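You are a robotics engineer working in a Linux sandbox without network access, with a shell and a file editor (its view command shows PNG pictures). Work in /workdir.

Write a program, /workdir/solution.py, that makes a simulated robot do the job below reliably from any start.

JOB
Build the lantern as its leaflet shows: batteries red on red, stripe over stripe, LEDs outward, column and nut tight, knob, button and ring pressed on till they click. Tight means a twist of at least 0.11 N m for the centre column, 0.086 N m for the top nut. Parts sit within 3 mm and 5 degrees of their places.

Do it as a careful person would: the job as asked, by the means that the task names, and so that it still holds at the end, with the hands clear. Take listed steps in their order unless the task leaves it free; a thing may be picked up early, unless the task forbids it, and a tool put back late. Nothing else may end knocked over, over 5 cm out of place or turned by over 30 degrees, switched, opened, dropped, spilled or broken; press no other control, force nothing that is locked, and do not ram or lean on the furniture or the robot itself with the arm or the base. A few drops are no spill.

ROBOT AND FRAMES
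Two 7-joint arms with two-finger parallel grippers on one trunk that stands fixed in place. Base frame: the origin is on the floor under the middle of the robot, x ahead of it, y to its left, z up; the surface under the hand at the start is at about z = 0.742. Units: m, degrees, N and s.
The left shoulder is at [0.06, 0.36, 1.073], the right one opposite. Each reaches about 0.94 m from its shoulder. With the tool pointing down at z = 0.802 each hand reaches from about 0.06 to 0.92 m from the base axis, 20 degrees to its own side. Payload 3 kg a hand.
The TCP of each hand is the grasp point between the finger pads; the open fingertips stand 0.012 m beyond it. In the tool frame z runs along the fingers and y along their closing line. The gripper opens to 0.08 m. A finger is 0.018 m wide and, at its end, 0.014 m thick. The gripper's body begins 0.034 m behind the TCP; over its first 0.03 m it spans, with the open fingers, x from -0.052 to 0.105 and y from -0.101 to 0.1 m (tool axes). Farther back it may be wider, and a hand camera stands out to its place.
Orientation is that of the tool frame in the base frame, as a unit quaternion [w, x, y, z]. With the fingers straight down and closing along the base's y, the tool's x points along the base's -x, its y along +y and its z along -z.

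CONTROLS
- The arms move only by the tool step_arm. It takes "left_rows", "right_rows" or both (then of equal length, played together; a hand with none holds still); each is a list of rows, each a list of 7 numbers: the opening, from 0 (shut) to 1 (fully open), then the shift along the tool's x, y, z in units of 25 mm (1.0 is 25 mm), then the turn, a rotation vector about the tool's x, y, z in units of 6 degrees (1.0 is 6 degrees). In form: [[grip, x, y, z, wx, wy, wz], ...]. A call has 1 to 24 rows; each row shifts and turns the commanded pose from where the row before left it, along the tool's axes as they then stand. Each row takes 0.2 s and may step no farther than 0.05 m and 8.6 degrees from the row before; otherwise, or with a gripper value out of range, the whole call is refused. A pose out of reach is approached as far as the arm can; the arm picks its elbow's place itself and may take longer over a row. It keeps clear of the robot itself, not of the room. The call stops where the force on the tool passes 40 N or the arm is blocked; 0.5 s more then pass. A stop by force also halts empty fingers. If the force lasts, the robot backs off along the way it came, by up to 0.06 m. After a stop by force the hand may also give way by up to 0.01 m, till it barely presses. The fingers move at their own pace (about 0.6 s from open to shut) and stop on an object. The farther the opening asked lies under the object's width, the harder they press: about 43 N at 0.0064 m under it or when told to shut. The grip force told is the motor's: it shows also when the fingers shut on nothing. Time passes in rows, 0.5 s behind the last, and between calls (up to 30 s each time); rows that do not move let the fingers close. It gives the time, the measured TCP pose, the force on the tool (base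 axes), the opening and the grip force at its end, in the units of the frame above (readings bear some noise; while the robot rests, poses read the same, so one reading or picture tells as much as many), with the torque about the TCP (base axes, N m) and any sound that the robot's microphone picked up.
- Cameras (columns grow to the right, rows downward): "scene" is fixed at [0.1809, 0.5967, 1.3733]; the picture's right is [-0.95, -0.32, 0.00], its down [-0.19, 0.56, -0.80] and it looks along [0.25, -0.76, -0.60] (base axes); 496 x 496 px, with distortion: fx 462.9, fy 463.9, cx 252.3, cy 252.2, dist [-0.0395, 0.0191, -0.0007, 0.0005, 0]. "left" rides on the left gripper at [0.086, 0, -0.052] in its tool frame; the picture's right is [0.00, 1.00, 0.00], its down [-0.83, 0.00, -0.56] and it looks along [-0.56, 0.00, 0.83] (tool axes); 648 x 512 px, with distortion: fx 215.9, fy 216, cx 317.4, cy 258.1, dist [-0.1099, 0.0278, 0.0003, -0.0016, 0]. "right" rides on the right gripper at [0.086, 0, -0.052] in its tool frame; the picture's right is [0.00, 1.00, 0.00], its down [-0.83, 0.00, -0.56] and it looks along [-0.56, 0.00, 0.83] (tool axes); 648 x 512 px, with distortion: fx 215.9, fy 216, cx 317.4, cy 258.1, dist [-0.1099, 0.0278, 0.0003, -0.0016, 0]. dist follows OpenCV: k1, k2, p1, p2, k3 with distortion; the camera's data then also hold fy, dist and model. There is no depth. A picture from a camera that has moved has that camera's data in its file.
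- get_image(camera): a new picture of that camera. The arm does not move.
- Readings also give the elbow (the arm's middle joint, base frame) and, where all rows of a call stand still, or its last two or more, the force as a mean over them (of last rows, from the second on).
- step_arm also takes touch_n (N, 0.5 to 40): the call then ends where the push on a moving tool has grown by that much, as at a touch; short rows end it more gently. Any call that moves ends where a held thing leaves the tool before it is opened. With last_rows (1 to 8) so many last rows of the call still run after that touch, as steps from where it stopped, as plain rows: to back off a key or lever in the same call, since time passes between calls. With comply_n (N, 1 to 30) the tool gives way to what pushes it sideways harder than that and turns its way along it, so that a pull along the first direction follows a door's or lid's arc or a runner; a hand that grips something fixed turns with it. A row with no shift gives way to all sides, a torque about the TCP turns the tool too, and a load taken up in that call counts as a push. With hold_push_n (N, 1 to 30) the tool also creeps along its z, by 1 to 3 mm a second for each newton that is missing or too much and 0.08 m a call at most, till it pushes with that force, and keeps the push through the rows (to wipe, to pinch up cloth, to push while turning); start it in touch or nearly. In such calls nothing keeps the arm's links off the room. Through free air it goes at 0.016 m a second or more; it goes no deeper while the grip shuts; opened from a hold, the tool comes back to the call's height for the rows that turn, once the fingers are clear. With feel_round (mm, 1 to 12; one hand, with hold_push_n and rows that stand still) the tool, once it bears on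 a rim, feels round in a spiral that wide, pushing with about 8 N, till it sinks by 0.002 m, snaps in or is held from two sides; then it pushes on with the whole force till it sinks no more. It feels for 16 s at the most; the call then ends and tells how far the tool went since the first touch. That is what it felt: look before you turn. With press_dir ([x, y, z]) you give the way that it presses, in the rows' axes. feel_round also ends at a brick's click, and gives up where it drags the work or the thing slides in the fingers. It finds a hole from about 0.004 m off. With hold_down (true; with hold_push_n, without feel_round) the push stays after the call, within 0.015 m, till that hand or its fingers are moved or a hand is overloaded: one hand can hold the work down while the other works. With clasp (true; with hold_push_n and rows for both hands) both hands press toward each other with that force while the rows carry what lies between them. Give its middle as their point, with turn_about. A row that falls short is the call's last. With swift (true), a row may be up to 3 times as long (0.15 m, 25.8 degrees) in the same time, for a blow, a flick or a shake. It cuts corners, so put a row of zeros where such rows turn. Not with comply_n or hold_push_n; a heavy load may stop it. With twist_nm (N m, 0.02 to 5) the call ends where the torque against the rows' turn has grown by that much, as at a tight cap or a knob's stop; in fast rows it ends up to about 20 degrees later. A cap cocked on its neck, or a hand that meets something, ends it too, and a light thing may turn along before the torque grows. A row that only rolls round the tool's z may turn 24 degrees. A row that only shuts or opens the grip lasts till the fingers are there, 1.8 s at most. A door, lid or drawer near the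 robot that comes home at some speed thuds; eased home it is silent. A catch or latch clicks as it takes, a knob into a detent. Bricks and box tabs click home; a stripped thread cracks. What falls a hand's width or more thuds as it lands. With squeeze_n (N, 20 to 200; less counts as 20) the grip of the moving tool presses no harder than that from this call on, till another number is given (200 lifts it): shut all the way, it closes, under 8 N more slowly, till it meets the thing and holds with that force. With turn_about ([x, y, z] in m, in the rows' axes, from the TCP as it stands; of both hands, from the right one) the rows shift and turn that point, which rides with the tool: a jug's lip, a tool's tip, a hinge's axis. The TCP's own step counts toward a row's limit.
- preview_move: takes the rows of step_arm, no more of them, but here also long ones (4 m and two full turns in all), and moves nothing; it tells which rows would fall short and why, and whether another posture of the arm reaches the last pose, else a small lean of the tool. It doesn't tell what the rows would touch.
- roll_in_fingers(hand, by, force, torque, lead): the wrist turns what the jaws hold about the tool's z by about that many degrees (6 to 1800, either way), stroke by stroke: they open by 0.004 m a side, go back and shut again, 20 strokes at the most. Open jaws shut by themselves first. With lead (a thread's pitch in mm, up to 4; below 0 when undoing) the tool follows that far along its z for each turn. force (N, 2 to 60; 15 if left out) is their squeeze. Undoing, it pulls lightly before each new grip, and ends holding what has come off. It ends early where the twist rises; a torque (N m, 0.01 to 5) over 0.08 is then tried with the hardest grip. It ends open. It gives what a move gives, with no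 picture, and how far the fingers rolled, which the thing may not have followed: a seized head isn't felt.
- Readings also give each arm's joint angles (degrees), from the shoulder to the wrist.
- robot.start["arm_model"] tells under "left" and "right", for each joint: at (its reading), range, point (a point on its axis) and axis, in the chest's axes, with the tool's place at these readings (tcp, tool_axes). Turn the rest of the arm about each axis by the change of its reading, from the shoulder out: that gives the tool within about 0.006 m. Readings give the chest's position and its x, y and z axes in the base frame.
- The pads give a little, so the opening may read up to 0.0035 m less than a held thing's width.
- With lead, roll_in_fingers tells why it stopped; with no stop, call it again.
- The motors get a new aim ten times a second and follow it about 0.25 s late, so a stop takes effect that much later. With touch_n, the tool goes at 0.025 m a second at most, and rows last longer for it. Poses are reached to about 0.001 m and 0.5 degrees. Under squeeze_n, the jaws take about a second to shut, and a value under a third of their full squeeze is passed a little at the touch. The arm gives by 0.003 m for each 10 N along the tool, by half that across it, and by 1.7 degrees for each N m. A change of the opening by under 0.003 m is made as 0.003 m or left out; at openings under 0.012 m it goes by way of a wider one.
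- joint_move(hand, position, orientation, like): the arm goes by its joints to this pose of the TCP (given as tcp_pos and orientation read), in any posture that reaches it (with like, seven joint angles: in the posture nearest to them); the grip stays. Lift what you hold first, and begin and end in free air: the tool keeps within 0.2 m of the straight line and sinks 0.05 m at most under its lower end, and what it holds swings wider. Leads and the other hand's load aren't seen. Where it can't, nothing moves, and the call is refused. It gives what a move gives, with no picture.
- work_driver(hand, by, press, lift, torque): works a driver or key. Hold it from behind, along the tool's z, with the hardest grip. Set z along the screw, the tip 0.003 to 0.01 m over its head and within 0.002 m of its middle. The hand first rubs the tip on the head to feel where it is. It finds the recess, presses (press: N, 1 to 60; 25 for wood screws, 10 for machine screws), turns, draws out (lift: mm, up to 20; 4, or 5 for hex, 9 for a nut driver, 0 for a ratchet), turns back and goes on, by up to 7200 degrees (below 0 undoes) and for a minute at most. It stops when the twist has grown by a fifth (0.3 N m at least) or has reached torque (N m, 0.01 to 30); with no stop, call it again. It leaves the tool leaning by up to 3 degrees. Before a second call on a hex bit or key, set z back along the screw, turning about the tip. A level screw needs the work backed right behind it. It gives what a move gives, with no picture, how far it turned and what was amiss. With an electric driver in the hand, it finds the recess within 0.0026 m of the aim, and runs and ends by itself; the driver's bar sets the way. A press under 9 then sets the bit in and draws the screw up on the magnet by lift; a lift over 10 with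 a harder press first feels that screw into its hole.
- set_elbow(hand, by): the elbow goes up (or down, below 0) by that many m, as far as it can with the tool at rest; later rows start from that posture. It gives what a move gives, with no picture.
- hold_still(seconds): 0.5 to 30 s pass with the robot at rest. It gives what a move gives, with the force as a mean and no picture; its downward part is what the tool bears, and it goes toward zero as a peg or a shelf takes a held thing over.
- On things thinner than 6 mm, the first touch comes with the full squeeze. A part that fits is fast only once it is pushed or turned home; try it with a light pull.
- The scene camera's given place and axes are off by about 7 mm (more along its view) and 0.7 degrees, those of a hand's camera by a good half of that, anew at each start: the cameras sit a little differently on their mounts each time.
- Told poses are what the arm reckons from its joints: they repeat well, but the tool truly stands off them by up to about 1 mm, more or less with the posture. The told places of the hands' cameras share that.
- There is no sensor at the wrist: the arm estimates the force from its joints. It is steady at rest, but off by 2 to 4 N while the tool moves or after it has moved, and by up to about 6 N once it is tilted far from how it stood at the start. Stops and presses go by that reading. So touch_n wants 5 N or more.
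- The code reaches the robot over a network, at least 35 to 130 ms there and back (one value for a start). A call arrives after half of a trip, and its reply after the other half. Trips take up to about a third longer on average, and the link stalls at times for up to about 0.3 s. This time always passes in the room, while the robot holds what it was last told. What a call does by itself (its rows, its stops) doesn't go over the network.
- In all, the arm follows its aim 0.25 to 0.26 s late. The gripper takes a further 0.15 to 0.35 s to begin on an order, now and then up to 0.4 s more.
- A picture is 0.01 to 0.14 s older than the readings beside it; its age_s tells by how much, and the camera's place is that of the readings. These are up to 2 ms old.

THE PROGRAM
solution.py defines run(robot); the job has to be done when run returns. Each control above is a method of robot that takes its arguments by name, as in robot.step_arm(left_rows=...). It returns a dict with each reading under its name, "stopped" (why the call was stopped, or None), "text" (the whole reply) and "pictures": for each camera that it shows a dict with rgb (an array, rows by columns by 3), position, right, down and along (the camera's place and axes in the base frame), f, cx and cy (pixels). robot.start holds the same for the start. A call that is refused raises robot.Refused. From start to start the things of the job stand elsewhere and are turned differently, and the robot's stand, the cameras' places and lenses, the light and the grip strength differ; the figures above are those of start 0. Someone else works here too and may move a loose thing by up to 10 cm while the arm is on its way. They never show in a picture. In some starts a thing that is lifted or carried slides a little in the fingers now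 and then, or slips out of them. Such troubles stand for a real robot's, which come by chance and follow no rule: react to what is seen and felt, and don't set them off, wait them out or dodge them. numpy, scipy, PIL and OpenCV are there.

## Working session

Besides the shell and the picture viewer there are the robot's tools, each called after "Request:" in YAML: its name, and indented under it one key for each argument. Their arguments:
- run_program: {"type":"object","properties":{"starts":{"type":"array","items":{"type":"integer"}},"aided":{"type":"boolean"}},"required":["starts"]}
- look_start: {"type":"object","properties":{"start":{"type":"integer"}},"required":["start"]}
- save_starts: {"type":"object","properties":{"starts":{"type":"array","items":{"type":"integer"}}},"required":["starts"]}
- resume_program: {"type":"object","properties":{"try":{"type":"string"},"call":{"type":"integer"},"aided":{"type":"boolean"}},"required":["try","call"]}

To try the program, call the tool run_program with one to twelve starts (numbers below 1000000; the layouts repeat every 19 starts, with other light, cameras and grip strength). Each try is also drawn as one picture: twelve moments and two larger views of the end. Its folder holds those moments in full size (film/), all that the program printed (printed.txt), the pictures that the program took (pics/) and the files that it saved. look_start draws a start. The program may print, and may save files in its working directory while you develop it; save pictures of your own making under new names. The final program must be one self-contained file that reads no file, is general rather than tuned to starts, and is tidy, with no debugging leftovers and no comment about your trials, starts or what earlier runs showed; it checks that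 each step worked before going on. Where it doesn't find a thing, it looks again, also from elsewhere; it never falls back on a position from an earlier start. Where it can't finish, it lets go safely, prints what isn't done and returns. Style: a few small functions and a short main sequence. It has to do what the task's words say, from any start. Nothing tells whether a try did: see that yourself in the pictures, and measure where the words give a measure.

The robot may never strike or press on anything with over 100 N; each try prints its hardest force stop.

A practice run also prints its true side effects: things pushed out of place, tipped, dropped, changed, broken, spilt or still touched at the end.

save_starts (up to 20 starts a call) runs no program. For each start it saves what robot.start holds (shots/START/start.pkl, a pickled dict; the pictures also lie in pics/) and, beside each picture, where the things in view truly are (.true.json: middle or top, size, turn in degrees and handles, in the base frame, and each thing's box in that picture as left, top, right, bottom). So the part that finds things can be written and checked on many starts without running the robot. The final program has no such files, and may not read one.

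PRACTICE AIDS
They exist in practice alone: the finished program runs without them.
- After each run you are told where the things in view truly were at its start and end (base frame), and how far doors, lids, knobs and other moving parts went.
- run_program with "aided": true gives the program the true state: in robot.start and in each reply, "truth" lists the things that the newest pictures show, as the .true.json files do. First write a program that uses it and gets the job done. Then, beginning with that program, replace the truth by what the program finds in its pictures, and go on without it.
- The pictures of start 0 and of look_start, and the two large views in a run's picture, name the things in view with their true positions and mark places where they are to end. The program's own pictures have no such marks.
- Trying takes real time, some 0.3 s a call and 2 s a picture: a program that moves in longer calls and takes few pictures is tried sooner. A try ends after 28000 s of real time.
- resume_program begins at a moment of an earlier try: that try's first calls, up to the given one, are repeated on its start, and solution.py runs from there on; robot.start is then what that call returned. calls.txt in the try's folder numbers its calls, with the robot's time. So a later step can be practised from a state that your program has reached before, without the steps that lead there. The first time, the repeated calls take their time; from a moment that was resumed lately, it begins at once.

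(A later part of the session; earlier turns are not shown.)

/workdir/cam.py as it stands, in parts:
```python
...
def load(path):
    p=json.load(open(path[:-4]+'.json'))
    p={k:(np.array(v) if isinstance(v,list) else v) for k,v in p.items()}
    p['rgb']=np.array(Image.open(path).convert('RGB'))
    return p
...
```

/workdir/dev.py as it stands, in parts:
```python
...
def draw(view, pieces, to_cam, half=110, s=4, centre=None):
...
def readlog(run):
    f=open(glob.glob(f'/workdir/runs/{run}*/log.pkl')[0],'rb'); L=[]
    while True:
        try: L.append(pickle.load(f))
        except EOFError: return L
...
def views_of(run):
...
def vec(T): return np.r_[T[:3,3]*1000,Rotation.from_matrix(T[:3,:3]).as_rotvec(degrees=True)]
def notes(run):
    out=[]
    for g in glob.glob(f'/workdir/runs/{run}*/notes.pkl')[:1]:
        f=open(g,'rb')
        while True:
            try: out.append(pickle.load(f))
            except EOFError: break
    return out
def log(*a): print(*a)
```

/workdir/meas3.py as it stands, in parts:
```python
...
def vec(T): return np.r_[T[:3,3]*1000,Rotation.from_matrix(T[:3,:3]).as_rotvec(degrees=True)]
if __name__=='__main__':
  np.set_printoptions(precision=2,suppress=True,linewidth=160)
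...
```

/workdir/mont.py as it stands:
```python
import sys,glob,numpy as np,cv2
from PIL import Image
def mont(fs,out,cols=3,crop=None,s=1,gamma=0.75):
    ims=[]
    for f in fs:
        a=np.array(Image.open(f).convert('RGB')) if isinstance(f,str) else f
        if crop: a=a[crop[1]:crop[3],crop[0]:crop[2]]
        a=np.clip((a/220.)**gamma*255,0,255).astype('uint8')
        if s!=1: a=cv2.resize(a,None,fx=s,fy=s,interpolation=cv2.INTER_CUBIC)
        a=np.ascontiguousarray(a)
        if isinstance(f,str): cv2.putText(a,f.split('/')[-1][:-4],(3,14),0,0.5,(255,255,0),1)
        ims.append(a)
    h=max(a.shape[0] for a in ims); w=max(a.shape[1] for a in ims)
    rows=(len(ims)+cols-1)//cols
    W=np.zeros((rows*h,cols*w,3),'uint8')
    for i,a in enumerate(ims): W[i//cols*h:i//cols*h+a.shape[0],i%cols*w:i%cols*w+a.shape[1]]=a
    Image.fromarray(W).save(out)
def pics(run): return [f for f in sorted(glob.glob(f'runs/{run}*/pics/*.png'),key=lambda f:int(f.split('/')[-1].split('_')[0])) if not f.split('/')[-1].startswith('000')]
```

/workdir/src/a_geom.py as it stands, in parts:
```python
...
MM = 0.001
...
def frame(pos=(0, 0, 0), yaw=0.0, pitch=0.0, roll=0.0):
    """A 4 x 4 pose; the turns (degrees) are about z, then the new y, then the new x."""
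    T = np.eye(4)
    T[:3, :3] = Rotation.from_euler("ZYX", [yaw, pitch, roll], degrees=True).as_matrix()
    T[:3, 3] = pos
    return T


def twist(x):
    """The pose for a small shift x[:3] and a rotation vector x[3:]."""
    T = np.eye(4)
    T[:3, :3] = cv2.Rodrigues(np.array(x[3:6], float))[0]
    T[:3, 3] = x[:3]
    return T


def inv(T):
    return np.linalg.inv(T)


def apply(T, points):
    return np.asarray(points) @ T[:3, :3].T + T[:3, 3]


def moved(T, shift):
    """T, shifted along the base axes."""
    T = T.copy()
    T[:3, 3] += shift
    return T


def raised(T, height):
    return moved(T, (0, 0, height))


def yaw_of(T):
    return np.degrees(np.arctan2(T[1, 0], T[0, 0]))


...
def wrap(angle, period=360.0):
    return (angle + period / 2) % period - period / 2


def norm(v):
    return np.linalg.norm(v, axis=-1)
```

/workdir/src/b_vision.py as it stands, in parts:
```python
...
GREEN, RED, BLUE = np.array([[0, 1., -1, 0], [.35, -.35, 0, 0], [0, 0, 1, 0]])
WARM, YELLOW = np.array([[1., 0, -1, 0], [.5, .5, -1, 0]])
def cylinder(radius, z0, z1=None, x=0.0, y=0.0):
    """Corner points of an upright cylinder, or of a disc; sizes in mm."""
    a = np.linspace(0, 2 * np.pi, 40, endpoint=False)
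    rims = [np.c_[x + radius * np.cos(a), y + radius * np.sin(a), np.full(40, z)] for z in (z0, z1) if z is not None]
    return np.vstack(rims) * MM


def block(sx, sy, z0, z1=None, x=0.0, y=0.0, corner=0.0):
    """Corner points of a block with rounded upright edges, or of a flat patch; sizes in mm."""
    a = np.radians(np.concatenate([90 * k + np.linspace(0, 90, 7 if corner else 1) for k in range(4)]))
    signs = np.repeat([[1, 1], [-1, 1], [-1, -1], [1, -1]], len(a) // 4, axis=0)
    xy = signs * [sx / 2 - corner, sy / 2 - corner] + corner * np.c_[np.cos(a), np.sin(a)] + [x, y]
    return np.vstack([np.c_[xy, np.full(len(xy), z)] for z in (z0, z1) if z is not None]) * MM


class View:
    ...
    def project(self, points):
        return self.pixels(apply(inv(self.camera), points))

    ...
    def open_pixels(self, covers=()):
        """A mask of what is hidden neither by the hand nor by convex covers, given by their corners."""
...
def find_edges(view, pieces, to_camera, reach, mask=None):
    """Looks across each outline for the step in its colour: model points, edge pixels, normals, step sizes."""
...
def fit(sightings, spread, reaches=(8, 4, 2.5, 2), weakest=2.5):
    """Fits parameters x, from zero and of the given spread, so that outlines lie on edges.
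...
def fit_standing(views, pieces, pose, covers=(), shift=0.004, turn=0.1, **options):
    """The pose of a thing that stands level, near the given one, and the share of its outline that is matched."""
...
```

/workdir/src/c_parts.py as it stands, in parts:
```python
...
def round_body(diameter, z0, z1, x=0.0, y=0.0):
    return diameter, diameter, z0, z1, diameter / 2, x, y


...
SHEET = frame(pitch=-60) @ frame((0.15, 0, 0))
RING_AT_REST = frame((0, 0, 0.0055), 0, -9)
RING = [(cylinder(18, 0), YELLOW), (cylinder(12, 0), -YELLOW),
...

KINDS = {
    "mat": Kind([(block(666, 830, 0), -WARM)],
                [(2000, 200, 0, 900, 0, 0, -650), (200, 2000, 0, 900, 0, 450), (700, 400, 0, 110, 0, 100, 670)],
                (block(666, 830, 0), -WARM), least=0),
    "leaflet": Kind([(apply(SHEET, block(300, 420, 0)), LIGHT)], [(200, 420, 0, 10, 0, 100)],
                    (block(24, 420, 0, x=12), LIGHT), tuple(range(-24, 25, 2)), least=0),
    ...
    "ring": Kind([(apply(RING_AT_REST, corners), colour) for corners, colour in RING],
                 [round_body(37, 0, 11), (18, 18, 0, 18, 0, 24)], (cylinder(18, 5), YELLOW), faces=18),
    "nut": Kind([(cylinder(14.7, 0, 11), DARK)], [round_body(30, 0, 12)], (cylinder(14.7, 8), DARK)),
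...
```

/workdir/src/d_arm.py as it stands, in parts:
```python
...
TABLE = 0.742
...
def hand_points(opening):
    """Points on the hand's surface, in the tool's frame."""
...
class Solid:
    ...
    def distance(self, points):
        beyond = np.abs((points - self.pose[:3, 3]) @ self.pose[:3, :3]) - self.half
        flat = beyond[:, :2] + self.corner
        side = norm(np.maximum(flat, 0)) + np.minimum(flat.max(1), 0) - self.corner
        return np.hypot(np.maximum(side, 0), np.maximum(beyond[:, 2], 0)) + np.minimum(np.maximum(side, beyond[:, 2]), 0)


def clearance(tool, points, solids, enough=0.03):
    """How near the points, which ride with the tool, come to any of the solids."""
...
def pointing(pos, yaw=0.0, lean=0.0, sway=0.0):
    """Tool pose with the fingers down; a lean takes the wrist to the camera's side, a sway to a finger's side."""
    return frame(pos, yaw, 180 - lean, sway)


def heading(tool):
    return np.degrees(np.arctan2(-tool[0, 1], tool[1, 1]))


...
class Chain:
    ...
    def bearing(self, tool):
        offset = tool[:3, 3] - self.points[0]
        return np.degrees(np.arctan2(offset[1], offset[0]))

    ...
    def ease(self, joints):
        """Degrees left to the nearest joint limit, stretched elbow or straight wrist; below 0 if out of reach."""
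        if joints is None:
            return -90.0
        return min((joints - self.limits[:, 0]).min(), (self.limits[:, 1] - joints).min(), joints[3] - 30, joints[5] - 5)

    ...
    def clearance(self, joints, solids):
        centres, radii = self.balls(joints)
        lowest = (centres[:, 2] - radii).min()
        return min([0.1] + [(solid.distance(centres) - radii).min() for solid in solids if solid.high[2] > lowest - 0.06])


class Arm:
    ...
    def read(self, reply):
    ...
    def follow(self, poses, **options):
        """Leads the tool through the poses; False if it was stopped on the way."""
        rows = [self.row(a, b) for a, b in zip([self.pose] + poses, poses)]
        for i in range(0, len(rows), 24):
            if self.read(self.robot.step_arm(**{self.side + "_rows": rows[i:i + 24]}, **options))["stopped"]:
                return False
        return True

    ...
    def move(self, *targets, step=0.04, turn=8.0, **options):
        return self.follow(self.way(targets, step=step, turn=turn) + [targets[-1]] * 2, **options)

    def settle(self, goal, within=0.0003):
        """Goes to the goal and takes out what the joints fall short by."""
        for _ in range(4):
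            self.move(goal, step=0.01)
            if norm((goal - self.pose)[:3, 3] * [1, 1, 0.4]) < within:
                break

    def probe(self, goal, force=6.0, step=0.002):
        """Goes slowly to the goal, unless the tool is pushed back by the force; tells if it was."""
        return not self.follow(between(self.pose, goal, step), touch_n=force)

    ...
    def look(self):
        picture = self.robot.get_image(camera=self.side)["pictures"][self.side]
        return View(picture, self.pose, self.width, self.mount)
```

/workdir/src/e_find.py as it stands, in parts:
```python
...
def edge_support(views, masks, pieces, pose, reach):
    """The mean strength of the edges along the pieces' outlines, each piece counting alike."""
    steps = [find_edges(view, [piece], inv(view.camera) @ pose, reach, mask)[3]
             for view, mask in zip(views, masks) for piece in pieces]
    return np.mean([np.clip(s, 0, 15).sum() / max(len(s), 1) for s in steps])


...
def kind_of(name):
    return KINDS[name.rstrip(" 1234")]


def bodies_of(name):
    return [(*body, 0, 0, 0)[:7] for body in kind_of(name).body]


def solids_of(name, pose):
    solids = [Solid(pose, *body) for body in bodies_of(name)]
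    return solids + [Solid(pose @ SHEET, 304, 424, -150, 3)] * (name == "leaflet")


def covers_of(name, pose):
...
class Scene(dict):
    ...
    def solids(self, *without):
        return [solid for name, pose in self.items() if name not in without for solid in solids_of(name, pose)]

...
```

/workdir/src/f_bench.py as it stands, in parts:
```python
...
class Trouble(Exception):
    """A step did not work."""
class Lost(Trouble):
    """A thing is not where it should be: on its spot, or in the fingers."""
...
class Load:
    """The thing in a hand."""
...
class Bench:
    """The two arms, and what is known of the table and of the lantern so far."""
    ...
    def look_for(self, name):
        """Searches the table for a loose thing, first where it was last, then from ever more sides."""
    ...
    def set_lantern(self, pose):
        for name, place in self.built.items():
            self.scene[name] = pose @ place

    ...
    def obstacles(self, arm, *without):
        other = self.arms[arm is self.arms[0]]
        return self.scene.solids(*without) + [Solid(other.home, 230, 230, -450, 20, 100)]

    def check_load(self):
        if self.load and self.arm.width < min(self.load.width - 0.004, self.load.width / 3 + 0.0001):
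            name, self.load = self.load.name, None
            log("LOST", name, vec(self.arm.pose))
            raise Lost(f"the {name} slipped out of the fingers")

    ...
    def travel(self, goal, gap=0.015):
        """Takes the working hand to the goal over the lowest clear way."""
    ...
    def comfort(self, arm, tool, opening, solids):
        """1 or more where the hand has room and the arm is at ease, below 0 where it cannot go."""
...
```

View /workdir/tmp/a.png

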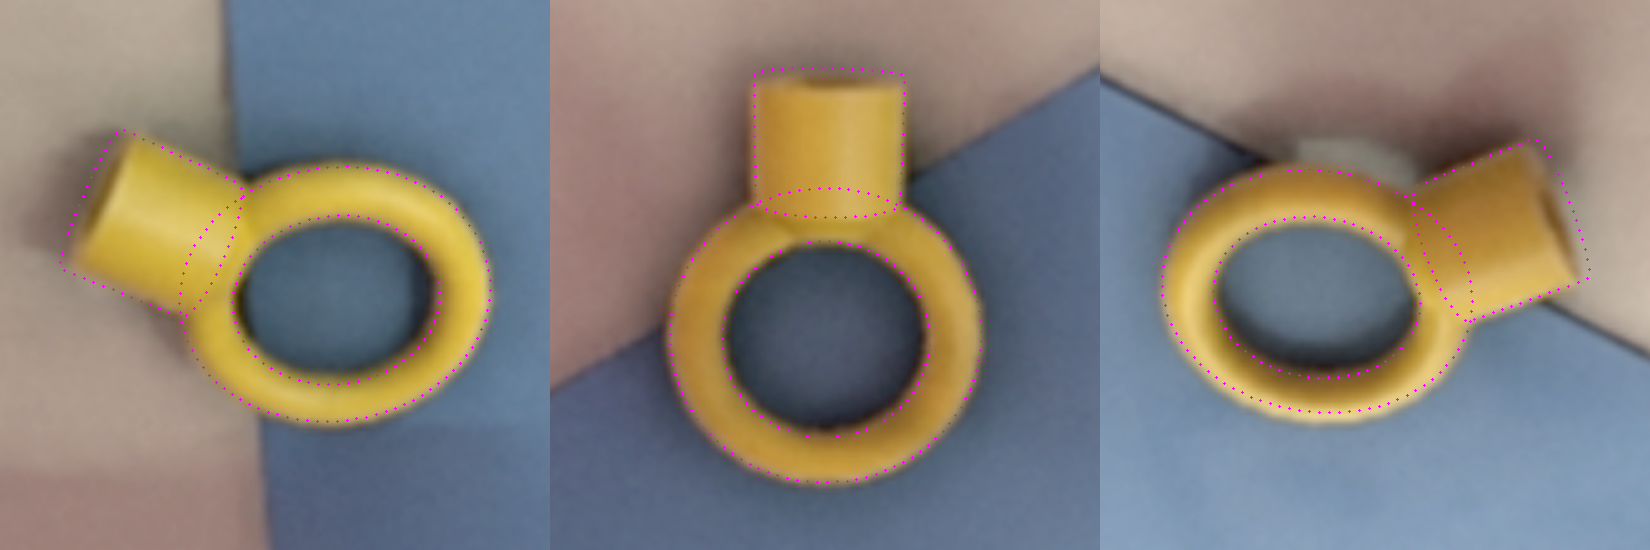

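```bash
cd /workdir && python3 - <<'E'
from dev import *
import json
for s in range(19):
    things={}
    for f in glob.glob(f'shots/{s}/pics/*.true.json'):
        for t in json.load(open(f))['things']: things[(t['name'],tuple(t['centre']))]=t
    print(s,[(t['name'],t['centre'][:2],t['foot_top_z'][0],t['tilt']) for t in things.values() if t['name'] not in ('guard rod','led board') and (t['tilt'] or abs(t['foot_top_z'][0]-0.742)>0.0005)], sorted({(t['tilt']) for t in things.values() if t['name'] in ('guard rod','led board')}))
for f in sorted(glob.glob('tmp/det_*.pkl')):
    S,M=pickle.load(open(f,'rb'))
    print(int(f.split('start')[1][:-4])%19, vec(S['mat'])[[0,1,5]], {n:(inv(S['mat'])@S[n])[:2,3].round(3).tolist() for n in LOOSE if n in S and (abs((inv(S['mat'])@S[n])[:2,3])>[0.30,0.385]).any()})
E
```

```text
0 [] [0, 2]
1 [] [0, 2]
2 [] [0, 2]
3 [] [0, 2]
4 [] [0, 2]
5 [] [0, 2]
6 [] [0, 2]
7 [] [0, 2]
8 [] [0, 2]
9 [] [0, 2]
10 [] [0, 2]
11 [] [0, 2]
12 [] [0, 2]
13 [] [0, 2]
14 [] [0, 2]
15 [] [0, 2]
16 [] [0, 2]
17 [] [0, 2]
18 [] [0, 2]
0 [ 633.76 -180.25    0.29] {}
1 [733.42 -28.71  -0.2 ] {'button': [-0.302, -0.058]}
2 [634.98  17.84  -0.42] {}
3 [586.72  19.32  -0.09] {'hood': [-0.279, -0.395]}
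4 [ 634.52 -133.02   -0.18] {'hood': [-0.127, -0.412], 'nut': [-0.308, -0.226]}
5 [681.96 -29.39   0.18] {}
6 [582.88  17.18  -0.5 ] {}
7 [ 634.93 -180.06    0.15] {}
8 [ 578.56 -181.83   -0.72] {}
9 [682.88 -36.68   0.25] {}
11 [633.93  17.53   0.1 ] {}
16 [ 732.73 -127.04    0.23] {'hood': [-0.181, -0.389], 'globe': [0.049, -0.39]}
```

```bash
cd /workdir && python3 - <<'E'
from dev import *
L,V=views_of('020')
S=[d for n,_,d in notes('020') if n=='state'][-1]['scene']
W=V[-3:]
def model(R,r,rs,m):
    tor=np.vstack([cylinder(R+r*np.cos(a),r*np.sin(a)) for a in np.radians(np.arange(-90,91,30))])
    return [(tor,YELLOW),(cylinder(R-r-0.3,0),-YELLOW),(apply(frame(pitch=90), cylinder(rs, 14, m)), YELLOW)]
res=[]
for R,r,rs,m in itertools.product((14.5,15,15.5),(3,3.5,4),(7.5,8,8.5),(28,29,30)):
    own=model(R,r,rs,m)
    P=frame((0.7577,-0.4842,0.7462),-121.6,-5.8,2)
    x,sh=fit([(v,v.open_pixels(),own,lambda x,c=inv(v.camera):c@P@twist(x)) for v in W],[.004]*3+[.1]*3,reaches=(4,2))
    P=P@twist(x)
    e=np.concatenate([ (lambda E:np.clip(np.abs(((v.project(apply(P,E[0]))-E[1])*E[2]).sum(1)),0,1.5))(find_edges(v,own,inv(v.camera)@P,2)) for v in W])
    res.append((e.mean(),R,r,rs,m,P))
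res.sort(key=lambda r:r[0])
for r in res[:6]: print(np.round(r[:5],3),vec(r[5])[:3],Rotation.from_matrix(r[5][:3,:3]).as_euler('ZYX',degrees=True))
own=model(*res[0][1:5]);P=res[0][5]
mont([draw(v,own,inv(v.camera)@P,55,5) for v in W],'tmp/a.png',3,gamma=1)
E
```

```text
[ 0.51 15.    3.    8.   28.  ] [ 757.57 -484.23  746.1 ] [-121.35   -6.65    1.23]
[ 0.54 15.    3.    8.   29.  ] [ 757.6  -484.11  746.03] [-121.32   -6.49    0.97]
[ 0.54 15.    3.    7.5  28.  ] [ 757.56 -484.23  746.14] [-122.75   -6.9     1.55]
[ 0.56 15.    3.    8.   30.  ] [ 757.58 -484.17  746.06] [-121.33   -6.54    1.05]
[ 0.57 15.    3.    7.5  29.  ] [ 757.62 -484.09  746.03] [-122.62   -6.9     1.28]
[ 0.57 15.    3.    8.5  28.  ] [ 757.53 -484.29  746.27] [-121.14   -7.15    1.57]
```

View /workdir/tmp/a.png

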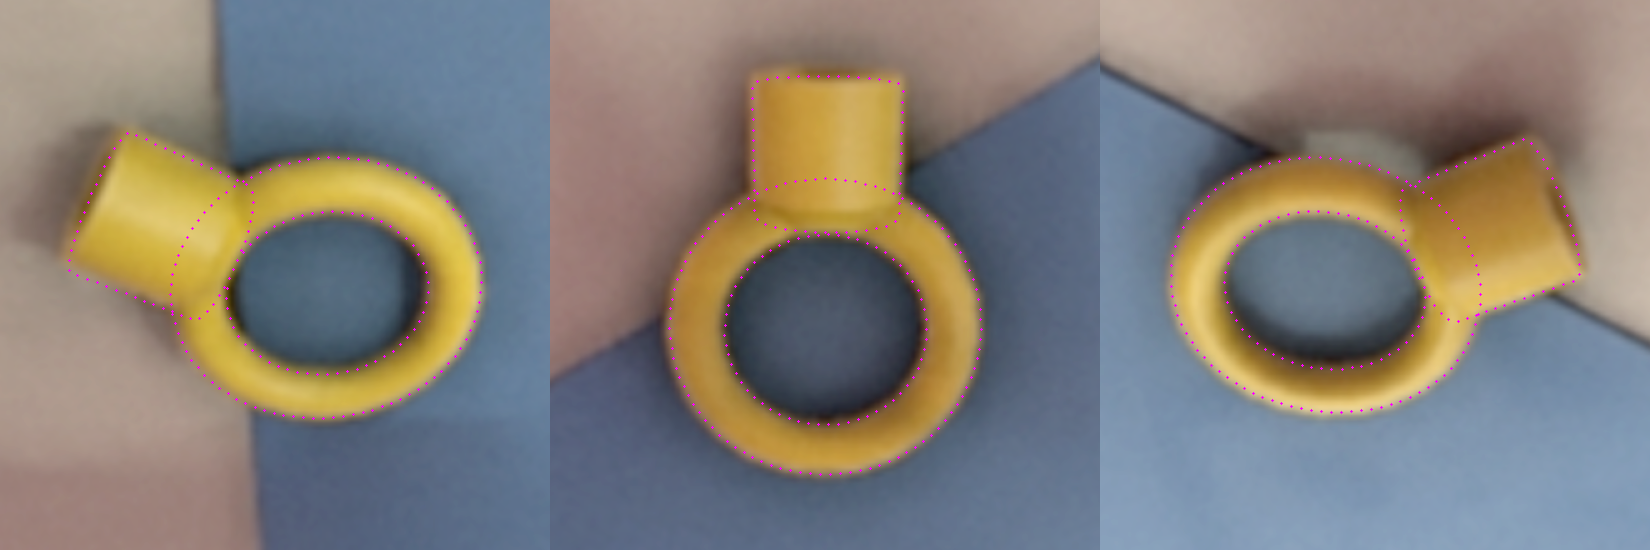

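```bash
cd /workdir && python3 - <<'E'
p='src/c_parts.py'; s=open(p).read()
a=s.index('RING_AT_REST = '); b=s.index('KINDS = {')
s=s[:a]+'''RING_AT_REST = frame((0, 0, 0.0055), 0, -9.5)
RING = [(np.vstack([cylinder(15 + 3 * np.cos(a), 3 * np.sin(a)) for a in np.radians(np.arange(-90, 91, 30))]), YELLOW),
        (cylinder(11.7, 0), -YELLOW), (apply(frame(pitch=90), cylinder(8, 14, 28.5)), YELLOW)]

'''+s[b:]
s=s.replace('[round_body(37, 0, 11), (18, 18, 0, 18, 0, 24)]','[round_body(36, 0, 10), (16, 16, 1, 17, 0, 21)]')
open(p,'w').write(s)
E
cat > src/g_handling.py <<'E'
# ---------------------------------------------------------------- taking things and putting them in place

ROUND = tuple(range(0, 360, 15))


def gripped(height, *headings, lean=0, x=0):
    return [pointing((x * MM, 0, height * MM), yaw, lean) for yaw in headings or (0,)]


@dataclass
class Part:
    """How a kind of part is handled; sizes in mm."""
    grips: list             # tool poses in its frame
    width: float            # between the pads
    rim: float              # how far over its seat it stops if it misses
    over: float             # how far over its seat it is lined up
    spins: tuple = ROUND    # turns that leave it the same
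    take: float = 16        # how much wider the fingers are opened to take it
    free: float = 12        # and to let it go
    stop: float = 0         # how far over its seat the hand's way ends
    squeeze: float = 200


PARTS = {
    "base": Part([frame(yaw=yaw) @ gripped(25.5, 90, x=44.7)[0] @ frame(yaw=turn) for yaw in ROUND[::6] for turn in (0, 180)],
                 2, 0, 30, (0,)),
    "battery": Part(gripped(30, 90, -90), 64.8, 11, 50, (0,), 15, 15),
    "deck": Part(gripped(50, 90, -90), 50.7, 25, 60, (0,), 20, 16),
    "button": Part(gripped(17), 12.9, 10, 45, free=6, stop=1.2),
    "knob": Part(gripped(17), 15.8, 10, 45, free=5, stop=1.2),
    "board": Part(gripped(64, 90, -90), 1.2, 10.5, 40, (0,), 19, 12),
    "column": Part(gripped(160), 7.6, 54, 125, stop=5),
    "retainer": Part(gripped(19), 48.6, 70, 90, take=21, stop=15.3),
    "globe": Part(gripped(91), 57.6, 138, 158, take=22, free=16, stop=11.3, squeeze=20),
    "rod": Part(gripped(85), 5.6, 16, 50, free=10),
    "hood": Part(gripped(30), 34.4, 53, 70, take=21, free=15),
    "nut": Part(gripped(16), 29, 24, 50, stop=7),
    "ring": Part([grip for lean in (-30, -20, -40) for grip in gripped(15.5, 180, lean=lean)], 35, 11, 40, (0,), stop=1.5),
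}
PECKS = sorted(itertools.product(np.arange(-3, 4) * 1.2 * MM, np.arange(-2, 3) * MM), key=lambda p: np.hypot(p[0], 1.5 * p[1]))


def part_of(name):
    return PARTS[name.rstrip(" 1234")]


def rack_of(name):
    return {"board": "board rack", "rod": "rod rack", "column": "rod rack"}.get(name.rstrip(" 1234"))


def plan(bench, name, targets, grips=None, snug=()):
    """The best way to bring a thing to one of the targets: its worth, the arm, the thing's turn, the grip, the target."""
    part, options = part_of(name), []
    for arm in bench.arms:
        here, there = bench.obstacles(arm, name), bench.obstacles(arm, name, *snug)
        for grip in grips or part.grips:
            pick, spin = max((bench.comfort(arm, bench.scene[name] @ frame(yaw=spin) @ grip, (part.width + part.take) * MM, here), spin)
                             for spin in part.spins)
            if pick > 0:
                put, k = max((bench.comfort(arm, target @ grip, (part.width + part.free) * MM, there), k)
                             for k, target in enumerate(targets))
                options.append((min(pick, put) + 0.1 * max(pick, put) + 0.03 * (arm is bench.arm), arm, spin, grip, k))
                log("  option", name, arm.side, round(pick, 2), round(put, 2), spin, k)
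    return max(options, key=lambda option: option[0], default=(-1,))


def see_on_table(bench, name):
    """Corrects a thing's pose by a picture from near; a thing in a rack goes by its rack."""
    scene, seen = bench.scene, rack_of(name) or name
    covers = scene.covers(name, seen)
    options = dict(shift=0.001, turn=0.005, reaches=(4, 2.5, 2)) if rack_of(name) else {}
    pose, share = fit_standing([bench.arm.look()], kind_of(seen).looks, scene[seen], covers, **options)
    log("see", name, vec(inv(scene[seen]) @ pose)[[0, 1, 5]], round(share, 2))
    if share < kind_of(seen).least:
        raise Lost(f"the {name} is not where it was")
    scene[name] = pose @ inv(scene[seen]) @ scene[name]


def see_load(bench, view):
    """Corrects how the thing sits in the fingers, where it may have slid or swung."""
    load = bench.load

    def slid(x):
        return twist([x[0], 0, x[1], 0, x[2], x[3]]) @ load.pose

    x, shares = fit([(view, view.open_pixels(), kind_of(load.name).looks, lambda x: inv(view.mount) @ slid(x))],
                    [0.002, 0.002, 0.05, 0.03])
    log("load", load.name, x[:2] * 1000, np.degrees(x[2:]), round(shares[0], 2))
    if load.name == "ring":
        load.pose = slid(x)


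def take(bench, name, grip):
    """Picks a thing up with the working hand."""
    arm, part = bench.arm, part_of(name)
    arm.opening = (part.width + part.take) * MM
    hover = raised(bench.scene[name] @ grip, 0.05)
    bench.travel(pointing(hover[:3, 3], yaw_of(bench.scene[name])) if rack_of(name) == "board rack" else hover)
    see_on_table(bench, name)
    goal = bench.scene[name] @ grip
    bench.move(raised(goal, 0.05), raised(goal, 0.025))
    if arm.probe(raised(goal, 0.004), 8, 0.0025):
        bench.move(raised(goal, 0.05))
        raise Lost(f"something is in the way of the {name}")
    if name in ("ring", "base"):
        arm.settle(raised(goal, 0.004))
        arm.probe(raised(goal, -0.004), step=0.001)
        goal = raised(arm.pose, 0.0004)
    arm.settle(goal)
    arm.grip(0, squeeze_n=part.squeeze)
    log("gripped", name, arm.side, round(arm.width * 1000, 1), vec(arm.pose), arm.joints)
    if abs(arm.width - part.width * MM) > 0.003 or arm.width < 0.0004:
        arm.grip((part.width + part.take) * MM)
        bench.move(raised(goal, 0.05))
        raise Lost(f"the fingers missed the {name}")
    hold = inv(arm.pose) @ bench.scene[name]
    bench.load = Load(name, moved(hold, (0, (inv(grip) - hold)[1, 3], 0)), arm.width)
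    see_load(bench, arm.look())
    bench.move(raised(arm.pose, 0.05), step=0.01)


def let_go(bench, pose):
    """Opens the fingers on a thing that now stands at the pose, and draws the hand back."""
    arm, name = bench.arm, bench.load.name
    bench.load, bench.scene[name] = None, pose
    arm.grip((part_of(name).width + part_of(name).free) * MM)
    bench.move(arm.pose @ frame((0, 0, -0.05)), step=0.01)


def free_spot(bench, name, near, room):
    """A free spot on the table that both hands reach with ease."""
    spots = np.array([(x, y, TABLE) for x in np.arange(0.38, 0.62, 0.02) for y in np.arange(-0.22, 0.21, 0.02)])
    gaps = np.min([solid.distance(spots + (0, 0, height)) - height / 3 for solid in bench.scene.solids(name)
                   for height in (0, 0.1)], axis=0)
    reach = np.hypot(spots[:, 0] - 0.06, np.abs(spots[:, 1]) + 0.36)
    return spots[np.argmax(np.minimum(np.minimum(gaps, room) - room, 0.69 - reach) - 0.01 * norm(spots - near))]


def shift(bench, name, grips, yaws, room):
    """Moves a thing to a handier spot on the table."""
    spot = free_spot(bench, name, bench.scene[name][:3, 3], room)
    targets = [frame(spot, yaw) for yaw in yaws]
    worth, *best = plan(bench, name, targets, grips)
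    log("shift", name, spot, round(worth, 2))
    if worth < 0:
        raise Trouble(f"no hand can get at the {name}")
    arm, spin, grip, k = best
    bench.use(arm)
    bench.scene[name] = bench.scene[name] @ frame(yaw=spin)
    take(bench, name, grip)
    goal = targets[k] @ inv(bench.load.pose)
    bench.travel(raised(goal, 0.03))
    arm.probe(raised(goal, -0.003))
    bench.check_load()
    let_go(bench, targets[k])


def see_lantern(bench, view):
    """Corrects the lantern's pose by the uppermost of its large parts; False if that does not show there."""
    top = next(name for name in ("hood", "deck", "base") if name in bench.built)
    covers = bench.scene.covers(*list(bench.built)[:list(bench.built).index(top) + 1], *[bench.load.name] * bool(bench.load) if bench.load else [])
    if bench.load:
        covers += covers_of(bench.load.name, bench.arm.pose @ bench.load.pose)
    pose, share = fit_standing([view], KINDS[top].looks, bench.scene[top], covers, turn=0.001 if top == "hood" else 0.1)
    log("lantern", top, vec(inv(bench.scene[top]) @ pose)[[0, 1, 5]], round(share, 2))
    if share > 0.4:
        bench.set_lantern(pose @ inv(bench.built[top]))
    return share > 0.4


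def lower(bench, place):
    """Lines the held part up over its place in the lantern and lowers it, feeling round for the way in."""
    arm, name = bench.arm, bench.load.name
    part = part_of(name)

    def goal():
        return bench.scene["base"] @ place @ inv(bench.load.pose)

    for _ in range(2):
        back = 0.065 if name in ("deck", "hood", "nut") else 0
        bench.travel(raised(goal(), part.over * MM) @ frame((-back, 0, 0)))
        view = arm.look()
        see_load(bench, view)
        if not see_lantern(bench, view):
            raise Trouble("the lantern is not where it was")
        bench.move(raised(goal(), part.over * MM), raised(goal(), (part.rim + 12) * MM))
        level = frame(yaw=heading(arm.pose))
        for peck in PECKS[:15]:
            aim = moved(goal(), apply(level, (*peck, 0)))
            arm.settle(raised(aim, (part.rim + 3) * MM))
            touched = arm.probe(raised(aim, (part.stop - 4) * MM), step=0.001 if part.rim < 30 else 0.002)
            bench.check_load()
            high = (arm.pose - aim)[2, 3] / MM - part.stop
            log("lower", name, np.array(peck) * 1000, touched, "high", round(high, 1), (arm.pose - aim)[:2, 3] * 1000, arm.force, arm.joints)
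            if touched and abs(high) < 3:
                return
            bench.move(raised(arm.pose, max(part.rim + 3 - part.stop - high, 2) * MM), step=0.01)
    raise Trouble(f"the {name} does not go in")


def bring(bench, name, places, snug=()):
    """Fetches a part and lowers it into one of its places, which it returns; the hand still holds it."""
    part = part_of(name)
    for _ in range(4):
        try:
            worth, *best = plan(bench, name, [raised(bench.scene["base"] @ place, part.stop * MM) for place in places], snug=snug)
            log("plan", name, round(worth, 2))
            if worth < 0.15 and not rack_of(name):
                shift(bench, name, spare_grips(name), ROUND[::3] if name != "ring" else (180,), 0.1)
                continue
            if worth < 0:
                raise Trouble(f"no hand can get at the {name}")
            arm, spin, grip, k = best
            bench.use(arm)
            bench.scene[name] = bench.scene[name] @ frame(yaw=spin)
            take(bench, name, grip)
            lower(bench, places[k])
            return places[k]
        except Lost as lost:
            log("lost:", lost)
            if rack_of(name):
                raise
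            bench.look_for(name)
    raise Trouble(f"the {name} could not be brought")


def spare_grips(name):
    if name == "ring":
        return gripped(13, 0, 180, 30, -30, 150, -150)
    return [grip @ frame(pitch=lean) for grip in part_of(name).grips for lean in (0, 15, -15)]
E
cat > src/h_steps.py <<'E'
# ---------------------------------------------------------------- the steps of the leaflet

FINGERTIPS, PALM = 12.0, -34.7      # along the tool's z, in mm
COLUMN_TIP = 183.0


def seat(x, y, z, turns=(0,), about=0):
    """The poses that a part may take in the lantern's frame; sizes in mm."""
    return [frame(yaw=about) @ frame((x * MM, y * MM, z * MM), turn) for turn in turns]


def leave(bench, place):
    bench.built[bench.load.name] = place
    let_go(bench, bench.scene["base"] @ place)


def height_of(bench):
    return (bench.arm.pose[2, 3] - TABLE) / MM


def make_room(bench, name):
    """Moves the base where a hand could not reach it well."""
    x, y = bench.scene[name][:2, 3]
    if np.hypot(x - 0.06, abs(y) + 0.36) > 0.76:
        shift(bench, name, None, yaw_of(bench.scene[name]) + np.array([0, -30, 30]), 0.1)


def put(bench, name, places, snug=()):
    leave(bench, bring(bench, name, places, snug))


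def press(bench, name, top):
    """Presses on a part with the shut fingertips, ever harder, till it clicks."""
    arm = bench.arm
    goal = pointing(raised(top, FINGERTIPS * MM)[:3, 3], heading(arm.pose))
    arm.opening = 0
    bench.move(raised(goal, 0.03))
    arm.grip(0)
    arm.settle(raised(goal, 0.006))
    touched = arm.probe(raised(goal, -0.004), step=0.001)
    log("press", name, touched, (arm.pose - goal)[:3, 3] * 1000, arm.heard)
    for force in (15, 22, 30, 39):
        if not touched or "snap" in arm.heard:
            break
        if force <= 30:
            arm.follow([arm.pose] * 6, hold_push_n=force)
        else:
            arm.probe(raised(arm.pose, -0.016), force, 0.001)
        log("  pressed", force, arm.force, (arm.pose - goal)[:3, 3] * 1000, arm.heard)
    bench.move(raised(arm.pose, 0.04), step=0.005)
    if "snap" not in arm.heard:
        raise Trouble(f"the {name} does not click")


def press_on(bench, name, places):
    for arm in bench.arms:
        arm.heard = ""
    put(bench, name, places, ("deck",))
    press(bench, name, raised(bench.scene[name], 0.0145))


def run_down(bench, name):
    """Rolls a threaded part in the fingers till it meets its seat."""
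    arm = bench.arm
    for _ in range(12):
        reply = arm.read(bench.robot.roll_in_fingers(hand=arm.side, by=1800, force=15, torque=0.05, lead=1.25))
        log("roll", name, vec(arm.pose), arm.joints, reply.get("fingers rolled"), reply["stopped"])
        arm.opening = arm.width
        if reply["stopped"]:
            return
    raise Trouble(f"the {name} does not come to its seat")


def tighten(bench, name, axis, push):
    """Turns a seated part on till the twist is well over what is asked, pressing the lantern to the table."""
    arm, stops = bench.arm, 0
    for _ in range(5):
        arm.grip(0, squeeze_n=200)
        arm.follow([arm.pose] * 4, hold_push_n=push)
        start = arm.pose
        stopped = not arm.follow([start @ frame(yaw=2 * k) for k in range(1, 24)], hold_push_n=push, twist_nm=0.2)
        turned = wrap(heading(start) - heading(arm.pose))
        log("tighten", name, round(arm.width * 1000, 1), stopped, round(turned, 1), vec(arm.pose), arm.reply["stopped"])
        stops += stopped and "torque" in arm.reply["stopped"]
        if stops == 2:
            return
    raise Trouble(f"the {name} does not get tight")


def screw_on(bench, name, places):
    """Runs the column or the nut down its thread, feels whether it is home, and tightens it."""
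    place = bring(bench, name, places)
    arm, load = bench.arm, bench.load
    axis, bench.load = pointing(arm.pose[:3, 3], heading(arm.pose)), None
    for _ in range(4):
        run_down(bench, name)
        axis = pointing(arm.pose[:3, 3], heading(axis))
        if name == "column":
            arm.grip(0.024)
            arm.settle(axis)
            arm.probe(raised(axis, -0.03), step=0.001)
            high = height_of(bench) - PALM - COLUMN_TIP
        else:
            arm.grip(0.04)
            bench.move(raised(axis, 0.016))
            arm.grip(0.016)
            arm.probe(axis, step=0.001)
            high = height_of(bench) - FINGERTIPS - 171
            bench.move(raised(arm.pose, 0.003))
            arm.grip(0.04)
            arm.settle(raised(axis, (175 + high) * MM + TABLE - axis[2, 3]))
        log("home?", name, round(high, 1))
        if high < 1.5:
            break
        arm.settle(axis)
    else:
        raise Trouble(f"the {name} sticks on its thread")
    tighten(bench, name, axis, 14 if name == "column" else 12)
    bench.load = load
    bench.set_lantern(frame((*arm.pose[:2, 3], TABLE), yaw_of(bench.scene["base"])))
    leave(bench, place)
    see_turn(bench)


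def see_turn(bench):
    """Finds how the lantern stands after a screw may have turned it along."""
    arm, base = bench.arm, bench.scene["base"]
    bench.travel(pointing(raised(base, 0.24)[:3, 3], arm.chain.bearing(base)) @ frame((0.06, 0, 0)))
    view = arm.look()
    pieces = KINDS["deck"].looks[:1] + [(cylinder(7, 36, 50, y=40), RED), (block(30, 0, -8, 12, y=-50), WARM)]
    covers = [c for name in ("hood", "retainer") if name in bench.built for c in covers_of(name, bench.scene[name])]
    masks = [view.open_pixels(covers)]
    deck = max((bench.scene["deck"] @ frame(yaw=yaw) for yaw in range(-180, 180, 6)),
               key=lambda pose: edge_support([view], masks, pieces[:1], pose, 3))
    deck, share = fit_standing([view], pieces[:1], deck, covers, shift=0.001)
    deck = deck @ frame(yaw=-90 * round(yaw_of(inv(bench.scene["deck"]) @ deck) / 90))
    log("turn", vec(inv(bench.scene["deck"]) @ deck), round(share, 2))
    bench.set_lantern(deck @ inv(bench.built["deck"]))


def hang_ring(bench, name, places):
    """Sets the ring on the column's tip from the side, then turns it from above and presses it home."""
    for arm in bench.arms:
        arm.heard = ""
    put(bench, name, places)
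    arm, lantern = bench.arm, bench.scene["base"]
    top = raised(lantern, 0.2185)
    facing = yaw_of(bench.scene[name] @ RING_AT_REST @ frame(pitch=-90))
    start = min((facing + 90, facing - 90), key=lambda yaw: abs(wrap(yaw - arm.chain.bearing(top))))
    turn = wrap(yaw_of(lantern) - start, 180)
    arm.opening = 0.03
    bench.travel(pointing(raised(top, 0.04)[:3, 3], start))
    arm.look()
    arm.settle(pointing(raised(top, 0.001)[:3, 3], start))
    arm.grip(0)
    log("ring faces", arm.width, turn)
    bench.move(pointing(arm.pose[:3, 3], start + turn), turn=4)
    arm.grip(0.02)
    press(bench, name, top)
    arm.look()


STEPS = [
    (make_room, "base"),
    (put, "battery 1", seat(0, 19.3, 5), ("base",)),
    (put, "battery 2", seat(0, -19.3, 5), ("base",)),
    (put, "deck", seat(0, 0, 10), ("base",)),
    (press_on, "button", seat(0, 40, 46, (90, -90))),
    (press_on, "knob", seat(0, -40, 46, (90, -90))),
    *[(put, f"board {k + 1}", seat(-15, 0, 50, about=90 * k)) for k in range(4)],
    (screw_on, "column", seat(0, 0, 7, ROUND)),
    (put, "retainer", seat(0, 0, 114, ROUND), ("column",)),
    (put, "globe", seat(0, 0, 46, ROUND), ("column", "retainer")),
    *[(put, f"rod {k + 1}", seat(31, 31, 46, range(15, 76, 10), about=90 * k)) for k in range(4)],
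    (put, "hood", seat(0, 0, 131, ROUND)),
    (screw_on, "nut", seat(0, 0, 159, ROUND)),
    (hang_ring, "ring", [pose @ frame(pitch=90) @ inv(RING_AT_REST) for pose in seat(0, 0, 200.5, ROUND)]),
]
E
cat > offplan.py <<'E'
from dev import *
import dev
START=readlog('011')[0][2]
class R: start=START
def one(f):
    S0,M=pickle.load(open(f,'rb')); s=int(f.split('start')[1][:-4])%19
    dev.log=lambda *a:None
    B=Bench(R); B.scene.update(S0); t0=time.time(); line='%2d '%s
    if 'knob' not in B.scene: B.scene['knob']=frame((0.73,-0.3,TABLE))
    x,y=B.scene['base'][:2,3]
    if np.hypot(x-0.06,abs(y)+0.36)>0.76 or 'move' in sys.argv:
        spot=free_spot(B,'base',B.scene['base'][:3,3],0.1); T=frame(spot,yaw_of(B.scene['base']))
        line+='move %s %.2f'%(spot[:2],plan(B,'base',[T])[0]); B.set_lantern(T)
    for st in STEPS[1:]:
        name,places=st[1:3]; snug=st[3] if len(st)>3 else ('deck',) if st[0] is press_on else ()
        worth,*best=plan(B,name,[raised(B.scene['base']@p,part_of(name).stop*MM) for p in places],snug=snug)
        line+='|%s %s%.2f'%(name[:3],best[0].side[0] if best else '-',worth)
        if best: B.arm=best[0]
        B.built[name]=places[best[3] if best else 0]; B.set_lantern(B.scene['base'])
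    print(line,'%.0fs'%(time.time()-t0),flush=True)
from multiprocessing import Pool
cv2.setNumThreads(1)
with Pool(2) as P: P.map(one,sorted(glob.glob('tmp/det_*.pkl')),1)
E
OMP_NUM_THREADS=1 python3 offplan.py
```

```text
 0 |bat l1.29|bat l0.73|dec r1.12|but l1.33|kno r1.26|boa r1.36|boa l0.67|boa r0.30|boa r0.38|col r1.43|ret l1.39|glo r1.37|rod r1.04|rod r0.98|rod r0.49|rod r1.04|hoo r0.72|nut l0.75|rin r1.34 3s
 1 |bat l1.39|bat r1.34|dec l1.20|but l1.38|kno r1.32|boa l1.32|boa l0.68|boa l0.40|boa l0.34|col r1.42|ret r1.40|glo r1.30|rod r1.02|rod r1.08|rod r1.05|rod r0.96|hoo r1.39|nut r1.33|rin r1.36 4s
 2 |bat l0.49|bat r1.32|dec l0.41|but l1.32|kno l1.30|boa l1.34|boa l0.68|boa l0.35|boa l0.36|col r1.40|ret r1.38|glo l1.37|rod l1.02|rod l1.07|rod r1.05|rod r1.02|hoo l1.34|nut l1.37|rin r0.84 3s
 3 |bat r0.37|bat l0.82|dec r1.16|but l0.63|kno l1.23|boa l1.13|boa l0.65|boa l0.35|boa l0.33|col r1.40|ret l1.35|glo l1.40|rod l1.07|rod r1.05|rod r1.02|rod l0.98|hoo l1.37|nut r1.35|rin --1.00 2s
 4 |bat --1.00|bat r0.29|dec r1.18|but l1.19|kno l1.35|boa r1.34|boa l0.68|boa l0.31|boa r0.35|col r1.43|ret l1.37|glo l1.38|rod r1.04|rod r1.01|rod r0.72|rod r1.04|hoo r0.93|nut l1.36|rin r1.27 3s
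 5 |bat r0.75|bat --1.00|dec r1.19|but l1.32|kno r1.26|boa l1.31|boa l0.70|boa l0.37|boa l0.38|col r1.40|ret r1.05|glo r1.41|rod r1.00|rod r0.92|rod r1.02|rod r1.07|hoo r0.46|nut l1.34|rin r1.32 4s
 6 |bat r1.23|bat r1.07|dec r1.22|but r1.27|kno r1.37|boa l1.09|boa l0.67|boa l0.32|boa l0.35|col r1.40|ret l1.33|glo l1.41|rod r0.98|rod l1.00|rod l1.07|rod r1.05|hoo l1.34|nut l1.38|rin l1.00 3s
 7 |bat --1.00|bat l1.30|dec l1.23|but r0.85|kno r0.79|boa r1.27|boa r0.59|boa r0.30|boa r0.35|col r1.41|ret --1.00|glo r1.39|rod r1.03|rod r0.97|rod r0.46|rod r1.02|hoo r0.79|nut l-1.00|rin r1.33 3s
 8 |bat l1.30|bat --1.00|dec l0.52|but l1.34|kno l0.92|boa r1.02|boa r0.66|boa r0.29|boa r0.24|col r1.00|ret l-0.95|glo r0.85|rod r0.47|rod r1.00|rod r1.01|rod r0.56|hoo --1.00|nut r0.95|rin r1.34 2s
 9 |bat l0.73|bat r1.30|dec l0.97|but l1.39|kno --1.00|boa l1.35|boa l0.67|boa l0.40|boa l0.32|col r1.41|ret --1.00|glo r1.43|rod l1.00|rod r1.05|rod r1.04|rod r0.98|hoo r0.88|nut l1.17|rin r1.33 4s
11 |bat l1.29|bat --1.00|dec r1.12|but l0.76|kno --1.00|boa l1.34|boa l0.65|boa l0.38|boa l0.34|col r1.40|ret l1.34|glo l1.37|rod l1.05|rod l1.06|rod r1.01|rod r0.98|hoo r0.35|nut r0.97|rin r1.37 3s
16 move [ 0.42 -0.2 ] 1.38|bat --1.00|bat l0.87|dec l1.21|but l1.32|kno r0.48|boa l-0.88|boa l-0.86|boa r-0.20|boa r0.34|col r1.25|ret r1.15|glo r1.21|rod r1.04|rod r0.98|rod r0.63|rod r1.00|hoo r1.10|nut r0.59|rin r1.31 3s
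```

```bash
cd /workdir && cat > offcase.py <<'E'
from dev import *
import dev
dev.log=lambda *a:None
START=readlog('011')[0][2]
class R: start=START
files={int(f.split('start')[1][:-4])%19:f for f in glob.glob('tmp/det_*.pkl')}
def state(s,upto):
    S0,M=pickle.load(open(files[s],'rb')); B=Bench(R); B.scene.update(S0)
    if 'knob' not in B.scene: B.scene['knob']=frame((0.73,-0.3,TABLE))
    for st in STEPS[1:]:
        if st[1]==upto: return B
        B.built[st[1]]=st[2][0]; B.set_lantern(B.scene['base'])
if __name__=='__main__':
  ims=[]
  for s,name in [(3,'ring'),(4,'battery 1'),(5,'battery 2'),(7,'battery 1'),(7,'retainer'),(7,'nut'),(8,'battery 2'),(8,'retainer'),(8,'hood'),(9,'knob'),(9,'retainer'),(11,'battery 2'),(11,'knob'),(16,'battery 1'),(11,'hood'),(5,'hood')]:
    B=state(s,name); part=part_of(name); out=[]
    pts=hand_points(round((part.width+part.take)*MM,3))
    for lean in (0,10,-10,20,-20,30,-30):
        best=(-9,)
        for g in part.grips:
            for sp in part.spins:
                T=B.scene[name]@frame(yaw=sp)@g@frame(pitch=-lean)
                c=min((clearance(T,pts,solids_of(n,p)),n) for n,p in B.scene.items() if n!=name)
                e=max(B.comfort(a,T,(part.width+part.take)*MM,B.obstacles(a,name)) for a in B.arms)
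                best=max(best,(round(e,2),round(c[0]*1000,1),c[1]))
        out.append((lean,*map(lambda v: v if isinstance(v,str) else float(v),best)))
    print(s,name,out)
    im=np.full((400,400,3),255,'uint8'); c=B.scene[name][:3,3]
    def P(p): return np.c_[200-(p[:,1]-c[1])*1000,200-(p[:,0]-c[0])*1000].astype(np.int32)
    for n,p in B.scene.items():
        for sx,sy,z0,z1,co,x,y in bodies_of(n):
            cv2.polylines(im,[P(apply(p,block(sx,sy,0,None,x,y,co)))],True,(255,0,0) if n==name else (0,0,255) if z1>60 else (0,0,0),1)
    cv2.putText(im,f'{s} {name}',(5,15),0,0.5,(0,0,0),1); cv2.rectangle(im,(0,0),(399,399),(128,128,128),1); ims.append(im)
  mont(ims,'tmp/a.png',4,gamma=1)
E
OMP_NUM_THREADS=1 python3 offcase.py
```

```text
3 ring [(0, -1.02, -18.8, 'globe'), (10, -1.02, -17.8, 'globe'), (-10, -1.02, -18.8, 'globe'), (20, -1.01, -5.7, 'globe'), (-20, -1.02, -18.8, 'globe'), (30, -1.0, -1.9, 'deck'), (-30, -1.02, -18.4, 'globe')]
4 battery 1 [(0, -1.0, -1.2, 'mat'), (10, 0.54, 3.0, 'mat'), (-10, 0.47, 3.0, 'mat'), (20, 1.08, 7.5, 'mat'), (-20, 1.02, 7.5, 'mat'), (30, 0.76, 10.7, 'mat'), (-30, 0.7, 10.7, 'mat')]
5 battery 2 [(0, -1.0, -0.4, 'globe'), (10, 0.91, 6.1, 'rod 1'), (-10, 1.2, 10.8, 'globe'), (20, -1.0, -1.3, 'rod 1'), (-20, 1.22, 20.9, 'button'), (30, -1.01, -8.3, 'rod rack'), (-30, 1.19, 20.9, 'button')]
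7 battery 1 [(0, -1.0, -1.5, 'board 3'), (10, 0.6, 3.7, 'board 3'), (-10, 0.66, 3.7, 'board 3'), (20, 0.9, 6.1, 'board rack'), (-20, 0.97, 6.1, 'board rack'), (30, 0.8, 5.5, 'leaflet'), (-30, 1.01, 6.6, 'board rack')]
7 retainer [(0, -0.08, 30.0, 'base'), (10, 0.66, 30.0, 'base'), (-10, 0.76, 30.0, 'base'), (20, 1.14, 30.0, 'base'), (-20, 1.24, 30.0, 'base'), (30, 1.16, 24.1, 'hood'), (-30, 1.26, 30.0, 'base')]
7 nut [(0, 0.37, 2.4, 'hood'), (10, 0.98, 6.8, 'hood'), (-10, -1.0, 6.8, 'hood'), (20, 1.15, 13.9, 'base'), (-20, 0.86, 6.8, 'base'), (30, 1.14, 14.0, 'base'), (-30, 0.87, 6.0, 'base')]
8 battery 2 [(0, -1.01, -11.1, 'mat'), (10, -1.01, -10.3, 'mat'), (-10, -1.01, -10.3, 'mat'), (20, -1.01, -9.4, 'mat'), (-20, -1.01, -9.4, 'mat'), (30, -1.01, -14.0, 'mat'), (-30, -1.01, -8.8, 'mat')]
8 retainer [(0, 1.23, 23.1, 'hood'), (10, 1.22, 22.4, 'hood'), (-10, 1.21, 17.0, 'deck'), (20, 1.2, 22.2, 'hood'), (-20, 1.22, 24.6, 'board 3'), (30, 1.1, 22.3, 'hood'), (-30, 1.2, 19.5, 'hood')]
8 hood [(0, -0.47, 30.0, 'base'), (10, -0.0, 30.0, 'base'), (-10, 0.09, 30.0, 'base'), (20, 1.11, 30.0, 'base'), (-20, 1.01, 30.0, 'base'), (30, 1.24, 30.0, 'base'), (-30, 1.17, 30.0, 'base')]
9 knob [(0, -1.0, -0.4, 'globe'), (10, -0.11, 0.2, 'rod 4'), (-10, -1.0, -2.1, 'rod 3'), (20, -1.0, -1.5, 'rod 3'), (-20, -1.0, -2.5, 'rod 3'), (30, -1.0, -2.7, 'rod 3'), (-30, -1.0, -2.4, 'rod 3')]
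9 retainer [(0, -0.04, 30.0, 'base'), (10, 1.24, 30.0, 'base'), (-10, 1.15, 30.0, 'base'), (20, 1.25, 30.0, 'base'), (-20, 1.25, 30.0, 'base'), (30, 1.24, 30.0, 'base'), (-30, 1.26, 30.0, 'base')]
11 battery 2 [(0, -1.0, -1.8, 'board 2'), (10, -1.0, -2.4, 'board rack'), (-10, -1.0, -2.4, 'board rack'), (20, -1.0, -2.9, 'board rack'), (-20, -1.0, -2.9, 'board rack'), (30, -1.0, -3.0, 'board rack'), (-30, -1.0, -3.0, 'board rack')]
11 knob [(0, -1.0, -4.2, 'globe'), (10, 0.5, 4.0, 'globe'), (-10, 0.29, 1.6, 'globe'), (20, 0.83, 7.3, 'globe'), (-20, 0.35, 2.0, 'globe'), (30, 0.55, 6.3, 'deck'), (-30, 0.95, 6.3, 'deck')]
16 battery 1 [(0, -4.52, 30.0, 'base'), (10, 1.24, 30.0, 'base'), (-10, -0.56, 30.0, 'base'), (20, 1.24, 28.8, 'board 4'), (-20, -1.14, 28.8, 'board 4'), (30, 1.2, 20.3, 'board 3'), (-30, -2.1, 20.3, 'board 3')]
11 hood [(0, 0.2, 30.0, 'base'), (10, 1.26, 30.0, 'base'), (-10, 1.17, 30.0, 'base'), (20, 1.25, 30.0, 'base'), (-20, 1.24, 30.0, 'base'), (30, 1.24, 30.0, 'base'), (-30, 1.26, 30.0, 'base')]
5 hood [(0, 0.31, 30.0, 'base'), (10, 1.25, 30.0, 'base'), (-10, 1.16, 30.0, 'base'), (20, 1.25, 30.0, 'base'), (-20, 1.27, 30.0, 'base'), (30, 1.24, 30.0, 'base'), (-30, 1.28, 30.0, 'base')]
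```

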